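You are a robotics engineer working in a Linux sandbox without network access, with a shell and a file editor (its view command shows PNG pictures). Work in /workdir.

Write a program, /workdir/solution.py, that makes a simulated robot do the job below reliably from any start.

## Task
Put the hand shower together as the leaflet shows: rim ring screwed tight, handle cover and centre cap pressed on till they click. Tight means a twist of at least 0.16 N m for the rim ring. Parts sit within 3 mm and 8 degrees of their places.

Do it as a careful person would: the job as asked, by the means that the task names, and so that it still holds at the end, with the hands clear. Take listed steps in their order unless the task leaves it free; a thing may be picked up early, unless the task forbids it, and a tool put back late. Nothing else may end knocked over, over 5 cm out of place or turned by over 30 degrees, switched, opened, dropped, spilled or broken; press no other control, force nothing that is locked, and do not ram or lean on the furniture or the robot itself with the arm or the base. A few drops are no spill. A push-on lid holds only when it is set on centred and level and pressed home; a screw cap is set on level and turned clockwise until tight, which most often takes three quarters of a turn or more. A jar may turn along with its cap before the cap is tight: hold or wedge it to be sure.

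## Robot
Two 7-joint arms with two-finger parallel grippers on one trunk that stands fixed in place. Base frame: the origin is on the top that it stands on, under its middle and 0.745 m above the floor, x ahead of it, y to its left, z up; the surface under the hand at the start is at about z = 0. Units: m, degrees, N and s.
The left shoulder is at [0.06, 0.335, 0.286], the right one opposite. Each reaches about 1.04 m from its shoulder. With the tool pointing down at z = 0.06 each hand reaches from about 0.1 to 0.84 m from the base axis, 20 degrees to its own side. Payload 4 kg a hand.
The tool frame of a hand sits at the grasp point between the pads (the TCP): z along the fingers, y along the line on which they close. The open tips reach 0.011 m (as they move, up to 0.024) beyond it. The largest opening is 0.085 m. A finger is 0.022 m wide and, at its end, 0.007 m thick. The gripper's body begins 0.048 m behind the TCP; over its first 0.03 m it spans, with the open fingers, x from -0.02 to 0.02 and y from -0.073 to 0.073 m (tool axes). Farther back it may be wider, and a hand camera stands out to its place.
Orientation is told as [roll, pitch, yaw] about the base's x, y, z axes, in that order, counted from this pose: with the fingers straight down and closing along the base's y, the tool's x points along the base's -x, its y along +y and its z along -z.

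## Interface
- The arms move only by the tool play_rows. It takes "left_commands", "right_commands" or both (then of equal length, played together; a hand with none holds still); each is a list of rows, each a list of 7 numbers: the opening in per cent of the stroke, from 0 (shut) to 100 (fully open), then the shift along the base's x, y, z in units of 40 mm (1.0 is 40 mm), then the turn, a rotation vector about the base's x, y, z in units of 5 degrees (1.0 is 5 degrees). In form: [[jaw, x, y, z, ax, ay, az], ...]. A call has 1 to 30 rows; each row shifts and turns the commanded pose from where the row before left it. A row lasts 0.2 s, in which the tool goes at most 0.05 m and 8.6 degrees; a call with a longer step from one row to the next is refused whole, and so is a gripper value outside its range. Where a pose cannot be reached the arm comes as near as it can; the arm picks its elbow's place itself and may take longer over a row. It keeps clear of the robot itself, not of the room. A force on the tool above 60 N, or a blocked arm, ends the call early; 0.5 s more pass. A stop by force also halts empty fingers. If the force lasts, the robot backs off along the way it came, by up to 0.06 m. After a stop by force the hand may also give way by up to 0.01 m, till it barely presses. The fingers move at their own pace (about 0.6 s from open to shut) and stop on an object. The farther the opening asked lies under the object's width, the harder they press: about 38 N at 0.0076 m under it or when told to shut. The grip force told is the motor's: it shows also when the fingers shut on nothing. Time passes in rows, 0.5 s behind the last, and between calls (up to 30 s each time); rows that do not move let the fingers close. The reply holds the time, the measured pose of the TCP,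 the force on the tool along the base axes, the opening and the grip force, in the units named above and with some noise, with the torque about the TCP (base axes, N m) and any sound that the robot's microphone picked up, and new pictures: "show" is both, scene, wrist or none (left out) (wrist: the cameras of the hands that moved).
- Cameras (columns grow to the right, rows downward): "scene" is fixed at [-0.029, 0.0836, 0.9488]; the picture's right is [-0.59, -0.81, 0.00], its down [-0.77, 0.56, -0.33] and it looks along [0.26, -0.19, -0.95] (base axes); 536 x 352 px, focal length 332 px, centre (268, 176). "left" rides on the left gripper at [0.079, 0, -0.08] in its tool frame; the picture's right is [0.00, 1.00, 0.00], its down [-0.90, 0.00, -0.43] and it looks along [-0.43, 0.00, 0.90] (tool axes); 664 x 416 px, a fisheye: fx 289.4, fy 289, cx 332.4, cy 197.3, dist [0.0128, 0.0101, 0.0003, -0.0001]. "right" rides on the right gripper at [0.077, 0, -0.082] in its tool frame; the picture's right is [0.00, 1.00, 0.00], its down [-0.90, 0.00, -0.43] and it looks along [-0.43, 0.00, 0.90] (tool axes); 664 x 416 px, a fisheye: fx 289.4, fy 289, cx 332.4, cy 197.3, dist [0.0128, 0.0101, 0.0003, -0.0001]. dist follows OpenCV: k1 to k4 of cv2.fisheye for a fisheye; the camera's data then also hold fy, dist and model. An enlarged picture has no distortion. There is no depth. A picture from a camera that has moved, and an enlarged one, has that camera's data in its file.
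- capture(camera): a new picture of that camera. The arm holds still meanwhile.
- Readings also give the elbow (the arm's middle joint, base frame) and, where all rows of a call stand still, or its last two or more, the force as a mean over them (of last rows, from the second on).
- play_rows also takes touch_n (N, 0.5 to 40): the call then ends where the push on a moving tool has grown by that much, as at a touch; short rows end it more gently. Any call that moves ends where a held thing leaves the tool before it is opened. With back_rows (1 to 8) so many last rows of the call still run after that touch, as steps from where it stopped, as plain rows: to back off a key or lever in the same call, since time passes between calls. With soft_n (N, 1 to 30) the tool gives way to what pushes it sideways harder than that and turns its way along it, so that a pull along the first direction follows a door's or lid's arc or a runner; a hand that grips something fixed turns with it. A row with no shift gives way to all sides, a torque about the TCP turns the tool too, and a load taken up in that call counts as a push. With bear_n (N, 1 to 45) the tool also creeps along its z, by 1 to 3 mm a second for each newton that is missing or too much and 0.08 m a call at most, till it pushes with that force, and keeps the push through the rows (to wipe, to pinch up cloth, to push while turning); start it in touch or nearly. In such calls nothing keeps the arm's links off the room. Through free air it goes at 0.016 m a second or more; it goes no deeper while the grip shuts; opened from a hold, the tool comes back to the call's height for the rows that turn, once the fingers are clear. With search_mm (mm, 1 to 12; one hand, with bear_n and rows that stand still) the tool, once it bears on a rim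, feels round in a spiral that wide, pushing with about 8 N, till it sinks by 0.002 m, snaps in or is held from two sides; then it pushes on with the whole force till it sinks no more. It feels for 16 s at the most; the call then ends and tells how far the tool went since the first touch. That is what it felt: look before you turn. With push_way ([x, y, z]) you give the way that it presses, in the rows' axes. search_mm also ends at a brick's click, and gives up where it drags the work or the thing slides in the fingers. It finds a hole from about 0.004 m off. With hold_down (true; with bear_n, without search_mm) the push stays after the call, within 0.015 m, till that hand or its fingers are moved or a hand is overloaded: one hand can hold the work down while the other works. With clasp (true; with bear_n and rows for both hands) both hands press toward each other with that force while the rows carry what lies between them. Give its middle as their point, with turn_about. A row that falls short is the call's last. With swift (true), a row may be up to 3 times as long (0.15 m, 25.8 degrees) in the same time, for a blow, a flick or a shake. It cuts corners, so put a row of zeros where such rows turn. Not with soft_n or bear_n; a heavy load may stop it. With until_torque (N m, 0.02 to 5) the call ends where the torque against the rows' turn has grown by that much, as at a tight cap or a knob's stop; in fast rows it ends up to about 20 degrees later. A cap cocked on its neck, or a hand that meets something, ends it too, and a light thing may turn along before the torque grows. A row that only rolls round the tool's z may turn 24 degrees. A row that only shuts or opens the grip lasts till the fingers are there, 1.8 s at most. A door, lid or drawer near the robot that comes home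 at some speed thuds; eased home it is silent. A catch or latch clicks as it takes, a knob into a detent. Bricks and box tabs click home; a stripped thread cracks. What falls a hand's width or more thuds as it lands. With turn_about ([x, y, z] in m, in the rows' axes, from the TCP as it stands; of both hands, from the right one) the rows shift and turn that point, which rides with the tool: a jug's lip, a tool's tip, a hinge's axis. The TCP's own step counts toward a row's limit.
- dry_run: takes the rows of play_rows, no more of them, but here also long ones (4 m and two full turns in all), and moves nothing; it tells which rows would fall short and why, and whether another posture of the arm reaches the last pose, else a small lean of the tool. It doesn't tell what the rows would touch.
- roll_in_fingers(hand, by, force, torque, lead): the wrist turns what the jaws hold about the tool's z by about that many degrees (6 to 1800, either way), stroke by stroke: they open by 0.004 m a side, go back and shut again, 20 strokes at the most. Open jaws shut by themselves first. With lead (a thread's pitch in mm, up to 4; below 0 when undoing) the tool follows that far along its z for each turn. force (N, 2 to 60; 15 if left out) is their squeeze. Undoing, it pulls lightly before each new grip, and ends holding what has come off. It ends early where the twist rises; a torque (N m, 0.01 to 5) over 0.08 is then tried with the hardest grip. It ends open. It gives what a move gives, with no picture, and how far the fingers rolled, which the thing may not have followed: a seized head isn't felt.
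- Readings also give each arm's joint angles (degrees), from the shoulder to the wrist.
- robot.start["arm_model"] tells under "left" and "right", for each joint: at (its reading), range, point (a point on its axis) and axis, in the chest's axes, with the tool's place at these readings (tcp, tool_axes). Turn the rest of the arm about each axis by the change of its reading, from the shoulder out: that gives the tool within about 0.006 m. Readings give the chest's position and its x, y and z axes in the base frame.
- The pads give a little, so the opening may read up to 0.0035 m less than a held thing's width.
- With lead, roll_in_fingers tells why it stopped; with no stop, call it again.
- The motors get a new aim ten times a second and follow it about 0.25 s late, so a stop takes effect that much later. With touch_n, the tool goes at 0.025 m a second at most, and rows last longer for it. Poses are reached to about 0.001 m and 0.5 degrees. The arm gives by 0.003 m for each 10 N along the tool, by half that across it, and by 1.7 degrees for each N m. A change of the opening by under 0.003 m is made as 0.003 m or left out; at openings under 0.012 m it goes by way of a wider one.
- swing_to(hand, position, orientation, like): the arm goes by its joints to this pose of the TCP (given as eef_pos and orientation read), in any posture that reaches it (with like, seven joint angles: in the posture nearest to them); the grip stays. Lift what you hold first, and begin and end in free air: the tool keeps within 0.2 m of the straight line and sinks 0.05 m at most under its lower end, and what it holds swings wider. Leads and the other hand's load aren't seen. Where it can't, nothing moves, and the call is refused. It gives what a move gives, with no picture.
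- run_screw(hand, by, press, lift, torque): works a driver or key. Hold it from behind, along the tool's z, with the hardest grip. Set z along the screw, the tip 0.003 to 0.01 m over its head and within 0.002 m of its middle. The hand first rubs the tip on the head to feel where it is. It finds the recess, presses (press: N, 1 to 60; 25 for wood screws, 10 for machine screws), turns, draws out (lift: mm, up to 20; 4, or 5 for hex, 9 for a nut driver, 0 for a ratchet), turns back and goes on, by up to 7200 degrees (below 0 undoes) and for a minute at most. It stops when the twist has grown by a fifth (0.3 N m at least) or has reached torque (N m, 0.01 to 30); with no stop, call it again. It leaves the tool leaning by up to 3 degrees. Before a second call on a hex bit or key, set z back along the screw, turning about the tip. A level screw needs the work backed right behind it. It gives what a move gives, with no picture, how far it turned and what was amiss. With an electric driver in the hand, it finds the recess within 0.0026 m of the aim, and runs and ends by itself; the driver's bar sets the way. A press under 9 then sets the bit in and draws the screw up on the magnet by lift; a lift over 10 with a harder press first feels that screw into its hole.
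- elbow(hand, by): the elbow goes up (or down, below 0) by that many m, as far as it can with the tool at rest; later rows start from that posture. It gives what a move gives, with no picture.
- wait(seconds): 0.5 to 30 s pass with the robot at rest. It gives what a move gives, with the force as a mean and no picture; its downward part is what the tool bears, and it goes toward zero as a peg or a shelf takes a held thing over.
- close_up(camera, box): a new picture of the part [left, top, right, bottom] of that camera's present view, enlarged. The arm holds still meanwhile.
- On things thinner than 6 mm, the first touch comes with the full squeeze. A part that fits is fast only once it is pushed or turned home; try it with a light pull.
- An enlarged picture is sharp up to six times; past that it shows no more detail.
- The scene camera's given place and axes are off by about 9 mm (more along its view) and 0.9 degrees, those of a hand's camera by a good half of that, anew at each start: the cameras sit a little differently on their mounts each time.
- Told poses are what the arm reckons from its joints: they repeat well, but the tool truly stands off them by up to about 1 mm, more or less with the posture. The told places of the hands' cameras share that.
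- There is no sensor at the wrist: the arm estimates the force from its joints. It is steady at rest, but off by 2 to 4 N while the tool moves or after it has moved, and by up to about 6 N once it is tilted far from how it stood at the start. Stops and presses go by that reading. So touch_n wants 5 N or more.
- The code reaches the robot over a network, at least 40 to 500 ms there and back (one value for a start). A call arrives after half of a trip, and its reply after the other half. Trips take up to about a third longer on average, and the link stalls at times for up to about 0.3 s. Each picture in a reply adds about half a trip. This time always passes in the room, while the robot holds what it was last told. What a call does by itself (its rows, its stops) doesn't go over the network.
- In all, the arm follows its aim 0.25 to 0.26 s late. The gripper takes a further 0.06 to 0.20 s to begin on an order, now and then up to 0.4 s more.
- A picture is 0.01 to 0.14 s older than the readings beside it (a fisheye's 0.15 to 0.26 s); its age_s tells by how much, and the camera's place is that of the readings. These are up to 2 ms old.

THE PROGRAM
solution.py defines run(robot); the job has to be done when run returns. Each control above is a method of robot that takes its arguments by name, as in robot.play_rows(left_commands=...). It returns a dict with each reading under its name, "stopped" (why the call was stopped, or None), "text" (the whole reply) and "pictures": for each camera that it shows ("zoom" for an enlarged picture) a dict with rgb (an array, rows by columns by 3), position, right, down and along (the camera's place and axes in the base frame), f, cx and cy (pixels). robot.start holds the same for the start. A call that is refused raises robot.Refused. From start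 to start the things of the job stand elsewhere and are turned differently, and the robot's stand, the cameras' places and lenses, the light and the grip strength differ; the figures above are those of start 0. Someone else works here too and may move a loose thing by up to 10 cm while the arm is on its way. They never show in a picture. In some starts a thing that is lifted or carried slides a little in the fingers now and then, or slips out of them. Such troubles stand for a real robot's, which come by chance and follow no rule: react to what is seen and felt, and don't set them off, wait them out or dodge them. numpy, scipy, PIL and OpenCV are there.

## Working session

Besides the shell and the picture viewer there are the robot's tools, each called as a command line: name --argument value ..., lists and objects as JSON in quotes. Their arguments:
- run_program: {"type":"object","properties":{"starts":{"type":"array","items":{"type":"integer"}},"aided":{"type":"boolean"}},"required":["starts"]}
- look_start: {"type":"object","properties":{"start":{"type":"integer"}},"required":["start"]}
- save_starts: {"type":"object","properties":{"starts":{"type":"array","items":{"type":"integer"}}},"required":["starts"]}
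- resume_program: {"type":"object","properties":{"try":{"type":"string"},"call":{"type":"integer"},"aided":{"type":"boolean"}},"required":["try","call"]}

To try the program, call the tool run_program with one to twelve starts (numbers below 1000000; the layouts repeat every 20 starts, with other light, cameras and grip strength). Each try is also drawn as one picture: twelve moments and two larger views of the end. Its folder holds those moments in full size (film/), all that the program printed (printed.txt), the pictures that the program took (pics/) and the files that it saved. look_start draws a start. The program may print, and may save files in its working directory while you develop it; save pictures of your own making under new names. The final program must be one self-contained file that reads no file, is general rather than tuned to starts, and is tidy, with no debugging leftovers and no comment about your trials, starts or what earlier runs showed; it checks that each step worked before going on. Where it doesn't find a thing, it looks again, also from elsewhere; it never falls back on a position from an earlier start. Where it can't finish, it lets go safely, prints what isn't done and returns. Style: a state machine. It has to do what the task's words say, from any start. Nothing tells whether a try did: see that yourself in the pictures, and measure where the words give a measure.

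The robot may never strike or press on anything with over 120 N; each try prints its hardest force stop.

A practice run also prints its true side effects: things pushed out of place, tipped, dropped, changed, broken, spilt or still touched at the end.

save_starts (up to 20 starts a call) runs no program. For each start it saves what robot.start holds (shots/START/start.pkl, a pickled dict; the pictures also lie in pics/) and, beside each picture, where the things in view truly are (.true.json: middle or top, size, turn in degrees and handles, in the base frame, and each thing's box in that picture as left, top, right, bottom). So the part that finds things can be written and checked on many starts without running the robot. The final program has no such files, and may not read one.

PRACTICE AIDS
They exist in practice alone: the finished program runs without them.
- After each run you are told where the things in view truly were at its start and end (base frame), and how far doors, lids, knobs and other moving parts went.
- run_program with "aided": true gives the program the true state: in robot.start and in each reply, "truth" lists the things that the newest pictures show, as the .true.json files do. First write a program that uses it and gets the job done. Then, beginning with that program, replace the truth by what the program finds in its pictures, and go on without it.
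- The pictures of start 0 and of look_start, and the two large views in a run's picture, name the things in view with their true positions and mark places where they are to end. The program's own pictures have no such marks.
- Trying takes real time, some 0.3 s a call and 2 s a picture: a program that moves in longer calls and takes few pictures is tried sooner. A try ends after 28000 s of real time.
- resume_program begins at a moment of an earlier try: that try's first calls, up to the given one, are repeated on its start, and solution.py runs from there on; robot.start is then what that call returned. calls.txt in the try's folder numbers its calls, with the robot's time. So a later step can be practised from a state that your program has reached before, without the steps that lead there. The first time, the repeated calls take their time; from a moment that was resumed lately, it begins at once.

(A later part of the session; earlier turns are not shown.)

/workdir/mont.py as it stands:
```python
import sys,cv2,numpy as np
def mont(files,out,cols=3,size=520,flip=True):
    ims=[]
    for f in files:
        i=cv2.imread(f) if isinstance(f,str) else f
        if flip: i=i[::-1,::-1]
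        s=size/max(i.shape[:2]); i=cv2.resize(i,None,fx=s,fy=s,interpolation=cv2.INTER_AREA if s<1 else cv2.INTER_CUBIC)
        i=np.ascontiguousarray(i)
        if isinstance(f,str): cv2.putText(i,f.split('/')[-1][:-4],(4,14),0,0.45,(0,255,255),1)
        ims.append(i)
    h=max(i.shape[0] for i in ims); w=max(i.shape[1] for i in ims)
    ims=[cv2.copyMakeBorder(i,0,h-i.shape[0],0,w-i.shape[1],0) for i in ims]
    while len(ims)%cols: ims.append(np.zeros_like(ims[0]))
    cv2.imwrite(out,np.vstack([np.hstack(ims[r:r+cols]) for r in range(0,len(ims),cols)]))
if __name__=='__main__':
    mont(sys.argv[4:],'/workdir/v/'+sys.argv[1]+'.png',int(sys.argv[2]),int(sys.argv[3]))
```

run_program --starts '[190,191,192,193,194,195,196,203,205,208,320,340]'

```text
start 190: the program ran to its end; ended at 568 s after 314 calls; force stops 0; side effects: none; picture: runs/057_start190/film.png
truly, at the start (base frame, m): bead cartridge middle [0.313, -0.26, 0.02], turned 27.0 degrees; swirl wheel middle [0.245, 0.134, 0.016], turned -105.0 degrees; spreader plate middle [0.296, -0.021, 0.016], turned -163.0 degrees; nozzle plate middle [0.432, -0.115, 0.018], turned 108.0 degrees; rim seal middle [0.177, -0.014, 0.022], turned -45.0 degrees; handle cover middle [0.259, -0.204, 0.019], turned 28.0 degrees; rim ring middle [0.411, -0.329, 0.019], turned 70.0 degrees; centre cap middle [0.353, -0.298, 0.018], turned 156.0 degrees; hand shower leaflet middle [0.542, 0.035, 0.133], turned -43.0 degrees; shower body middle [0.376, -0.178, 0.033], turned -45.0 degrees; hand shower board middle [0.368, -0.141, 0.015], turned -45.0 degrees
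truly, at the end (base frame, m): bead cartridge middle [0.396, -0.198, 0.025], turned -45.0 degrees; swirl wheel middle [0.329, -0.131, 0.022], turned -104.0 degrees; spreader plate middle [0.329, -0.131, 0.03], turned 168.0 degrees; nozzle plate middle [0.329, -0.13, 0.04], turned 15.0 degrees; rim seal middle [0.329, -0.13, 0.034], turned -31.0 degrees; handle cover middle [0.397, -0.199, 0.03], turned 135.0 degrees; rim ring middle [0.329, -0.131, 0.043], turned 122.0 degrees; centre cap middle [0.329, -0.131, 0.053], turned -121.0 degrees
The hand shower is assembled.

start 191: the program ran to its end; ended at 733 s after 341 calls; force stops 0; side effects: none; picture: runs/057_start191/film.png
truly, at the start (base frame, m): bead cartridge middle [0.59, -0.248, 0.021], turned -180.0 degrees; swirl wheel middle [0.227, 0.098, 0.016], turned -111.0 degrees; spreader plate middle [0.254, -0.203, 0.016], turned 77.0 degrees; nozzle plate middle [0.401, -0.05, 0.018], turned -157.0 degrees; rim seal middle [0.177, -0.014, 0.022], turned -45.0 degrees; handle cover middle [0.552, -0.33, 0.019], turned 145.0 degrees; rim ring middle [0.454, -0.345, 0.019], turned 5.0 degrees; centre cap middle [0.342, -0.24, 0.018], turned -16.0 degrees; hand shower leaflet middle [0.52, 0.046, 0.133], turned -46.0 degrees; shower body middle [0.376, -0.178, 0.033], turned -45.0 degrees; hand shower board middle [0.368, -0.141, 0.015], turned -45.0 degrees
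truly, at the end (base frame, m): bead cartridge middle [0.397, -0.2, 0.025], turned 135.0 degrees; swirl wheel middle [0.33, -0.131, 0.022], turned 110.0 degrees; spreader plate middle [0.329, -0.131, 0.03], turned 166.0 degrees; nozzle plate middle [0.33, -0.131, 0.04], turned 133.0 degrees; rim seal middle [0.33, -0.131, 0.034], turned -31.0 degrees; handle cover middle [0.398, -0.199, 0.03], turned 135.0 degrees; rim ring middle [0.33, -0.131, 0.043], turned 59.0 degrees; centre cap middle [0.33, -0.131, 0.053], turned 45.0 degrees
swirl wheel: the fingers did not close on it
swirl wheel: it is not where it was seen
The hand shower is assembled.

start 192: the program ran to its end; ended at 660 s after 360 calls; force stops 0; side effects: none; picture: runs/057_start192/film.png
truly, at the start (base frame, m): bead cartridge middle [0.309, -0.328, 0.02], turned 25.0 degrees; swirl wheel middle [0.132, -0.163, 0.015], turned 152.0 degrees; spreader plate middle [0.254, -0.012, 0.016], turned -119.0 degrees; nozzle plate middle [0.351, -0.063, 0.018], turned 61.0 degrees; rim seal middle [0.215, 0.065, 0.022], turned -90.0 degrees; handle cover middle [0.152, -0.248, 0.019], turned 63.0 degrees; rim ring middle [0.329, -0.217, 0.019], turned -144.0 degrees; centre cap middle [0.293, -0.107, 0.018], turned -20.0 degrees; blue pyjama top middle [0.464, -0.56, 0.039], its own corners (two of the hem, then the upper outer ends) [[0.32, -0.681, 0.002], [0.608, -0.68, 0.002], [0.534, -0.581, 0.047], [0.396, -0.576, 0.047]], the middle of its top edge [0.465, -0.66, 0.047], 43% lying open; folded pyjama top middle [0.464, -0.572, 0.01], turned -91.0 degrees; hand shower leaflet middle [0.499, -0.175, 0.133], turned -90.0 degrees; hand shower board middle [0.26, -0.16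, 0.015], turned -90.0 degrees; shower body middle [0.24, -0.192, 0.033], turned -90.0 degrees
truly, at the end (base frame, m): swirl wheel middle [0.24, -0.124, 0.022], turned 47.0 degrees; spreader plate middle [0.24, -0.124, 0.03], turned -148.0 degrees; nozzle plate middle [0.24, -0.124, 0.04], turned 4.0 degrees; rim seal middle [0.24, -0.124, 0.034], turned -132.0 degrees; handle cover middle [0.24, -0.22, 0.03], turned -90.0 degrees; rim ring middle [0.24, -0.124, 0.043], turned 175.0 degrees; centre cap middle [0.24, -0.124, 0.053], turned -8.0 degrees; blue pyjama top middle [0.464, -0.56, 0.039], its own corners (two of the hem, then the upper outer ends) [[0.32, -0.681, 0.002], [0.608, -0.68, 0.002], [0.534, -0.581, 0.047], [0.396, -0.576, 0.047]], the middle of its top edge [0.465, -0.66, 0.047], 43% lying open; folded pyjama top middle [0.464, -0.572, 0.01], turned -91.0 degrees
bead cartridge: the fingers did not close on it
bead cartridge: it is not where it was seen
swirl wheel: it slipped out of the fingers
The hand shower is assembled.

start 193: the program ran to its end; ended at 918 s after 466 calls; force stops 0; side effects: none; picture: runs/057_start193/film.png
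truly, at the start (base frame, m): bead cartridge middle [0.35, -0.283, 0.021], turned -152.0 degrees; swirl wheel middle [0.358, 0.177, 0.016], turned -25.0 degrees; spreader plate middle [0.161, -0.07, 0.016], turned 163.0 degrees; nozzle plate middle [0.33, -0.089, 0.018], turned 159.0 degrees; rim seal middle [0.215, 0.165, 0.022], turned -90.0 degrees; handle cover middle [0.16, 0.062, 0.019], turned 35.0 degrees; rim ring middle [0.33, -0.165, 0.019], turned -90.0 degrees; centre cap middle [0.183, -0.292, 0.018], turned -73.0 degrees; blue pyjama top middle [0.464, -0.46, 0.039], its own corners (two of the hem, then the upper outer ends) [[0.32, -0.581, 0.002], [0.608, -0.58, 0.002], [0.534, -0.481, 0.047], [0.396, -0.476, 0.047]], the middle of its top edge [0.465, -0.56, 0.047], 43% lying open; folded pyjama top middle [0.464, -0.472, 0.01], turned -91.0 degrees; hand shower leaflet middle [0.51, -0.06, 0.133], turned -90.0 degrees; hand shower board middle [0.26, -0.06, 0.015], turned -90.0 degrees; shower body middle [0.24, -0.092, 0.033], turned -90.0 degrees
truly, at the end (base frame, m): nozzle plate middle [0.241, -0.026, 0.04], turned 73.0 degrees; handle cover middle [0.24, -0.122, 0.03], turned 90.0 degrees; rim ring middle [0.24, -0.026, 0.043], turned -162.0 degrees; centre cap middle [0.24, -0.026, 0.053], turned -52.0 degrees; blue pyjama top middle [0.464, -0.46, 0.039], its own corners (two of the hem, then the upper outer ends) [[0.32, -0.581, 0.002], [0.608, -0.58, 0.002], [0.534, -0.481, 0.047], [0.396, -0.476, 0.047]], the middle of its top edge [0.465, -0.56, 0.047], 43% lying open; folded pyjama top middle [0.464, -0.472, 0.01], turned -91.0 degrees
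rim seal: it slipped out of the fingers
rim seal: it slipped out of the fingers
rim ring: it slipped out of the fingers
rim ring: it slipped out of the fingers
centre cap: it slipped out of the fingers
centre cap: the fingers did not close on it
centre cap: it is not where it was seen
The hand shower is assembled.

start 194: the program ran to its end; ended at 1279 s after 581 calls; force stops 0; side effects: none; picture: runs/057_start194/film.png
truly, at the start (base frame, m): bead cartridge middle [0.467, -0.396, 0.021], turned -77.0 degrees; swirl wheel middle [0.191, 0.078, 0.016], turned 52.0 degrees; spreader plate middle [0.508, -0.185, 0.016], turned 160.0 degrees; nozzle plate middle [0.388, -0.096, 0.018], turned -134.0 degrees; rim seal middle [0.177, -0.014, 0.022], turned -45.0 degrees; handle cover middle [0.22, -0.169, 0.019], turned -141.0 degrees; rim ring middle [0.352, -0.267, 0.019], turned 147.0 degrees; centre cap middle [0.286, -0.05, 0.018], turned -6.0 degrees; hand shower leaflet middle [0.529, 0.036, 0.133], turned -45.0 degrees; shower body middle [0.376, -0.178, 0.033], turned -45.0 degrees; hand shower board middle [0.368, -0.141, 0.015], turned -45.0 degrees
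truly, at the end (base frame, m): nozzle plate middle [0.329, -0.132, 0.04], turned -160.0 degrees; rim seal middle [0.328, -0.132, 0.034], turned -138.0 degrees; handle cover middle [0.397, -0.199, 0.03], turned -44.0 degrees; rim ring middle [0.329, -0.131, 0.043], turned -157.0 degrees; centre cap middle [0.329, -0.131, 0.053], turned 3.0 degrees
bead cartridge: it slipped out of the fingers
rim seal: it does not sit right
rim seal: it is not where it was seen
rim seal: it is not in its place
rim seal: it is not where it was seen
rim seal: it does not sit right
rim seal: it is not where it was seen
rim seal: it is not where it was seen
rim seal: it is not in its place
rim seal: the fingers met something on their way down
The hand shower is assembled.

start 195: the program ran to its end; ended at 747 s after 326 calls; force stops 0; side effects: none; picture: runs/057_start195/film.png
truly, at the start (base frame, m): bead cartridge middle [0.493, -0.176, 0.021], turned -162.0 degrees; swirl wheel middle [0.274, 0.136, 0.014], turned 114.0 degrees; spreader plate middle [0.197, -0.11, 0.016], turned 73.0 degrees; nozzle plate middle [0.361, -0.054, 0.018], turned 13.0 degrees; rim seal middle [0.177, -0.014, 0.022], turned -45.0 degrees; handle cover middle [0.503, -0.387, 0.019], turned 130.0 degrees; rim ring middle [0.327, -0.276, 0.019], turned 148.0 degrees; centre cap middle [0.556, -0.352, 0.018], turned -12.0 degrees; hand shower leaflet middle [0.557, 0.024, 0.133], turned -44.0 degrees; shower body middle [0.376, -0.178, 0.033], turned -45.0 degrees; hand shower board middle [0.368, -0.141, 0.015], turned -45.0 degrees
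truly, at the end (base frame, m): bead cartridge middle [0.397, -0.2, 0.025], turned 135.0 degrees; swirl wheel middle [0.33, -0.131, 0.022], turned 180.0 degrees; spreader plate middle [0.33, -0.13, 0.03], turned 129.0 degrees; nozzle plate middle [0.33, -0.13, 0.04], turned -21.0 degrees; rim seal middle [0.33, -0.131, 0.034], turned -33.0 degrees; handle cover middle [0.397, -0.199, 0.03], turned 135.0 degrees; rim ring middle [0.329, -0.131, 0.043], turned -166.0 degrees; centre cap middle [0.329, -0.131, 0.053], turned 86.0 degrees
The hand shower is assembled.

start 196: the program ran to its end; ended at 611 s after 304 calls; force stops 0; side effects: none; picture: runs/057_start196/film.png
truly, at the start (base frame, m): bead cartridge middle [0.325, -0.275, 0.021], turned -90.0 degrees; swirl wheel middle [0.334, 0.219, 0.016], turned -116.0 degrees; spreader plate middle [0.152, -0.153, 0.016], turned -41.0 degrees; nozzle plate middle [0.143, 0.081, 0.018], turned 133.0 degrees; rim seal middle [0.215, 0.165, 0.022], turned -90.0 degrees; handle cover middle [0.198, -0.333, 0.019], turned -68.0 degrees; rim ring middle [0.336, -0.146, 0.019], turned 47.0 degrees; centre cap middle [0.348, -0.056, 0.018], turned 61.0 degrees; hand shower leaflet middle [0.505, -0.075, 0.133], turned -91.0 degrees; blue pyjama top middle [0.464, -0.46, 0.039], its own corners (two of the hem, then the upper outer ends) [[0.32, -0.581, 0.002], [0.608, -0.58, 0.002], [0.534, -0.481, 0.047], [0.396, -0.476, 0.047]], the middle of its top edge [0.465, -0.56, 0.047], 43% lying open; shower body middle [0.24, -0.092, 0.033], turned -90.0 degrees; hand shower board middle [0.26, -0.06, 0.015], turned -90.0 degrees
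truly, at the end (base frame, m): bead cartridge middle [0.241, -0.122, 0.025], turned -90.0 degrees; swirl wheel middle [0.241, -0.024, 0.022], turned 176.0 degrees; spreader plate middle [0.241, -0.024, 0.03], turned 49.0 degrees; nozzle plate middle [0.241, -0.024, 0.04], turned 144.0 degrees; rim seal middle [0.241, -0.025, 0.034], turned -110.0 degrees; handle cover middle [0.24, -0.12, 0.03], turned -90.0 degrees; rim ring middle [0.241, -0.024, 0.043], turned 10.0 degrees; centre cap middle [0.241, -0.024, 0.053], turned -18.0 degrees; blue pyjama top middle [0.464, -0.46, 0.039], its own corners (two of the hem, then the upper outer ends) [[0.32, -0.581, 0.002], [0.608, -0.58, 0.002], [0.534, -0.481, 0.047], [0.396, -0.476, 0.047]], the middle of its top edge [0.465, -0.56, 0.047], 43% lying open; folded pyjama top middle [0.464, -0.472, 0.01], turned -91.0 degrees
The hand shower is assembled.

start 203: the program ran to its end; ended at 693 s after 327 calls; force stops 0; side effects: none; picture: runs/057_start203/film.png
truly, at the start (base frame, m): bead cartridge middle [0.456, -0.432, 0.021], turned 20.0 degrees; swirl wheel middle [0.237, 0.114, 0.011], turned -48.0 degrees; spreader plate middle [0.286, -0.03, 0.016], turned -96.0 degrees; nozzle plate middle [0.206, -0.214, 0.018], turned 78.0 degrees; rim seal middle [0.141, -0.05, 0.022], turned -45.0 degrees; handle cover middle [0.352, -0.117, 0.019], turned 103.0 degrees; rim ring middle [0.48, -0.23, 0.019], turned -66.0 degrees; centre cap middle [0.52, -0.286, 0.018], turned -15.0 degrees; hand shower leaflet middle [0.52, -0.006, 0.133], turned -46.0 degrees; shower body middle [0.341, -0.214, 0.033], turned -45.0 degrees; hand shower board middle [0.332, -0.177, 0.015], turned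 -45.0 degrees
truly, at the end (base frame, m): bead cartridge middle [0.361, -0.234, 0.025], turned -45.0 degrees; swirl wheel middle [0.294, -0.167, 0.022], turned 27.0 degrees; spreader plate middle [0.294, -0.166, 0.03], turned -114.0 degrees; nozzle plate middle [0.294, -0.166, 0.04], turned 166.0 degrees; rim seal middle [0.294, -0.166, 0.034], turned -36.0 degrees; handle cover middle [0.362, -0.234, 0.03], turned 135.0 degrees; rim ring middle [0.294, -0.166, 0.043], turned -155.0 degrees; centre cap middle [0.294, -0.166, 0.053], turned 97.0 degrees
The hand shower is assembled.

start 205: the program ran to its end; ended at 605 s after 328 calls; force stops 0; side effects: none; picture: runs/057_start205/film.png
truly, at the start (base frame, m): bead cartridge middle [0.494, -0.391, 0.02], turned 137.0 degrees; swirl wheel middle [0.17, 0.074, 0.015], turned -132.0 degrees; spreader plate middle [0.244, -0.104, 0.016], turned 91.0 degrees; nozzle plate middle [0.363, -0.045, 0.018], turned -64.0 degrees; rim seal middle [0.177, -0.014, 0.022], turned -45.0 degrees; handle cover middle [0.528, -0.302, 0.019], turned -106.0 degrees; rim ring middle [0.385, -0.334, 0.019], turned 128.0 degrees; centre cap middle [0.503, -0.17, 0.018], turned -150.0 degrees; hand shower leaflet middle [0.53, 0.048, 0.133], turned -46.0 degrees; shower body middle [0.376, -0.178, 0.033], turned -45.0 degrees; hand shower board middle [0.368, -0.141, 0.015], turned -45.0 degrees
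truly, at the end (base frame, m): bead cartridge middle [0.397, -0.2, 0.024], turned 135.0 degrees; swirl wheel middle [0.329, -0.131, 0.022], turned 110.0 degrees; spreader plate middle [0.329, -0.131, 0.03], turned 45.0 degrees; nozzle plate middle [0.329, -0.131, 0.04], turned -142.0 degrees; rim seal middle [0.329, -0.131, 0.034], turned -129.0 degrees; handle cover middle [0.397, -0.199, 0.03], turned 135.0 degrees; rim ring middle [0.329, -0.131, 0.043], turned -179.0 degrees; centre cap middle [0.329, -0.131, 0.053], turned -37.0 degrees
The hand shower is assembled.

start 208: the program ran to its end; ended at 618 s after 337 calls; force stops 0; side effects: none; picture: runs/057_start208/film.png
truly, at the start (base frame, m): bead cartridge middle [0.345, -0.268, 0.02], turned -15.0 degrees; swirl wheel middle [0.269, 0.137, 0.015], turned 88.0 degrees; spreader plate middle [0.299, -0.028, 0.016], turned 110.0 degrees; nozzle plate middle [0.387, -0.064, 0.018], turned 154.0 degrees; rim seal middle [0.177, -0.014, 0.022], turned -45.0 degrees; handle cover middle [0.499, -0.146, 0.019], turned 28.0 degrees; rim ring middle [0.563, -0.248, 0.019], turned 148.0 degrees; centre cap middle [0.433, -0.337, 0.018], turned -10.0 degrees; hand shower leaflet middle [0.544, 0.035, 0.133], turned -45.0 degrees; shower body middle [0.376, -0.178, 0.033], turned -45.0 degrees; hand shower board middle [0.368, -0.141, 0.015], turned -45.0 degrees; blue pyjama top middle [0.794, -0.28, 0.039], its own corners (two of the hem, then the upper outer ends) [[0.778, -0.468, 0.002], [0.981, -0.263, 0.002], [0.859, -0.246, 0.047], [0.758, -0.34, 0.047]], the middle of its top edge [0.866, -0.35, 0.047], 43% lying open
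truly, at the end (base frame, m): spreader plate middle [0.329, -0.131, 0.03], turned 91.0 degrees; nozzle plate middle [0.329, -0.131, 0.04], turned 60.0 degrees; rim seal middle [0.329, -0.131, 0.034], turned -35.0 degrees; handle cover middle [0.397, -0.199, 0.03], turned 135.0 degrees; rim ring middle [0.329, -0.131, 0.043], turned -138.0 degrees; centre cap middle [0.329, -0.131, 0.053], turned 87.0 degrees
nozzle plate: it slipped out of the fingers
The hand shower is assembled.

start 320: the program ran to its end; ended at 681 s after 338 calls; force stops 0; side effects: none; picture: runs/057_start320/film.png
truly, at the start (base frame, m): bead cartridge middle [0.158, -0.166, 0.02], turned 94.0 degrees; swirl wheel middle [0.133, 0.158, 0.015], turned -165.0 degrees; spreader plate middle [0.313, -0.067, 0.016], turned -22.0 degrees; nozzle plate middle [0.146, 0.093, 0.018], turned 9.0 degrees; rim seal middle [0.215, 0.165, 0.022], turned -90.0 degrees; handle cover middle [0.26, -0.25, 0.019], turned 142.0 degrees; rim ring middle [0.151, 0.008, 0.019], turned -88.0 degrees; centre cap middle [0.174, -0.232, 0.018], turned 179.0 degrees; hand shower leaflet middle [0.506, -0.041, 0.133], turned -90.0 degrees; shower body middle [0.24, -0.092, 0.033], turned -90.0 degrees; blue pyjama top middle [0.464, -0.46, 0.039], its own corners (two of the hem, then the upper outer ends) [[0.32, -0.581, 0.002], [0.608, -0.58, 0.002], [0.534, -0.481, 0.047], [0.396, -0.476, 0.047]], the middle of its top edge [0.465, -0.56, 0.047], 43% lying open; hand shower board middle [0.26, -0.06, 0.015], turned -90.0 degrees; folded pyjama top middle [0.464, -0.472, 0.01], turned -91.0 degrees
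truly, at the end (base frame, m): bead cartridge middle [0.239, -0.121, 0.025], turned 91.0 degrees; swirl wheel middle [0.239, -0.025, 0.022], turned 47.0 degrees; spreader plate middle [0.239, -0.025, 0.03], turned 93.0 degrees; nozzle plate middle [0.239, -0.025, 0.04], turned -57.0 degrees; rim seal middle [0.24, -0.025, 0.034], turned -103.0 degrees; handle cover middle [0.24, -0.121, 0.03], turned 91.0 degrees; rim ring middle [0.239, -0.025, 0.043], turned -141.0 degrees; centre cap middle [0.239, -0.025, 0.053], turned -88.0 degrees; blue pyjama top middle [0.464, -0.46, 0.039], its own corners (two of the hem, then the upper outer ends) [[0.32, -0.581, 0.002], [0.608, -0.58, 0.002], [0.534, -0.481, 0.047], [0.396, -0.476, 0.047]], the middle of its top edge [0.465, -0.56, 0.047], 43% lying open; folded pyjama top middle [0.464, -0.472, 0.01], turned -91.0 degrees
The hand shower is assembled.

start 340: the program ran to its end; ended at 687 s after 341 calls; force stops 0; side effects: none; picture: runs/057_start340/film.png
truly, at the start (base frame, m): bead cartridge middle [0.158, -0.166, 0.02], turned 94.0 degrees; swirl wheel middle [0.133, 0.158, 0.015], turned -165.0 degrees; spreader plate middle [0.313, -0.067, 0.016], turned -22.0 degrees; nozzle plate middle [0.146, 0.093, 0.018], turned 9.0 degrees; rim seal middle [0.215, 0.165, 0.022], turned -90.0 degrees; handle cover middle [0.26, -0.25, 0.019], turned 142.0 degrees; rim ring middle [0.151, 0.008, 0.019], turned -88.0 degrees; centre cap middle [0.174, -0.232, 0.018], turned 179.0 degrees; hand shower leaflet middle [0.506, -0.041, 0.133], turned -90.0 degrees; blue pyjama top middle [0.464, -0.46, 0.039], its own corners (two of the hem, then the upper outer ends) [[0.32, -0.581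, 0.002], [0.608, -0.58, 0.002], [0.534, -0.481, 0.047], [0.396, -0.476, 0.047]], the middle of its top edge [0.465, -0.56, 0.047], 43% lying open; folded pyjama top middle [0.464, -0.472, 0.01], turned -91.0 degrees; hand shower board middle [0.26, -0.06, 0.015], turned -90.0 degrees; shower body middle [0.24, -0.092, 0.033], turned -90.0 degrees
truly, at the end (base frame, m): bead cartridge middle [0.241, -0.121, 0.024], turned 91.0 degrees; swirl wheel middle [0.24, -0.025, 0.022], turned 50.0 degrees; spreader plate middle [0.241, -0.025, 0.03], turned 93.0 degrees; nozzle plate middle [0.241, -0.024, 0.04], turned -56.0 degrees; rim seal middle [0.24, -0.024, 0.034], turned -106.0 degrees; handle cover middle [0.241, -0.121, 0.03], turned 90.0 degrees; rim ring middle [0.241, -0.025, 0.043], turned -141.0 degrees; centre cap middle [0.241, -0.025, 0.053], turned -89.0 degrees; blue pyjama top middle [0.464, -0.46, 0.039], its own corners (two of the hem, then the upper outer ends) [[0.32, -0.581, 0.002], [0.608, -0.58, 0.002], [0.534, -0.481, 0.047], [0.396, -0.476, 0.047]], the middle of its top edge [0.465, -0.56, 0.047], 43% lying open; folded pyjama top middle [0.464, -0.472, 0.01], turned -91.0 degrees
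bead cartridge: it is not where it was seen
The hand shower is assembled.
```

```bash
cd /workdir && cmp solution.py final.py
for s in 192 193 194 208; do echo "== $s"; ls runs/057_start$s/pics/*.png | xargs -n1 basename | sed 's/.png//; s/_zoom//' | tr '\n' ' '; echo; done
python3 - <<'EOF'
import glob
from mont import mont
for s in (192,193,194,208):
    fs=[f for f in sorted(glob.glob(f'/workdir/runs/057_start{s}/pics/*.png')) if int(f.split('/')[-1][:3])>22]
    if s==194:
        mont(fs[:24],f'/workdir/v/c{s}a.png',6,270); mont(fs[24:],f'/workdir/v/c{s}b.png',9,215)
    else: mont(fs,f'/workdir/v/c{s}.png',9,200)
    print(s,len(fs))
EOF
```

```text
== 192
000_left 000_right 000_scene 009_left 012 014 017 019 022_left 025 037 042_left 045 060 061 084 098 099 129 132 150_left 152 155 175 188 189 210 219 220 242 252 253 274 295 308 309 320 322 334 335 354 367 368 
== 193
000_left 000_right 000_scene 009_left 012 014 017 019 022_left 025 035 036 059 074 075 112 122 123 145 158 159 175 185 186 206 228 240 241 248_left 250 252 272 289_left 291 304 305 313 315 331_left 333 350_left 352 365 366 387 402_left 404 421 423 428_left 430 451 453 473 486 487 
== 194
000_left 000_right 000_scene 009_left 012 014 017 019 022_left 030 032 035 037 040 058_right 061 075 076 097 099 120 122 139 141 161 163 183 185 195 196 230 232 245 246 264 266 279 280 297 309 310 330 332 354 356 368 369 381 382 384 396 397 400 409 410 412 425 426 428 432 434 439_left 441 442 444 456 457 459 472 473 475 479_left 481 483 488_left 490 491 493 505 506 508 513 515 519_left 521 523 528_left 530 531 533 537_left 539 541 554 556 558 570 571 594 606 607 
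== 208
000_left 000_right 000_scene 009_left 012 014 017 019 022_left 025 039 040 061 076 077 109 111 127 136 137 159 172 173 193 209_left 211 224 225 238 259 272 273 285 290 293 295 297 299 309 310 334 346 347 
192 34
193 47
194 92
208 34
```

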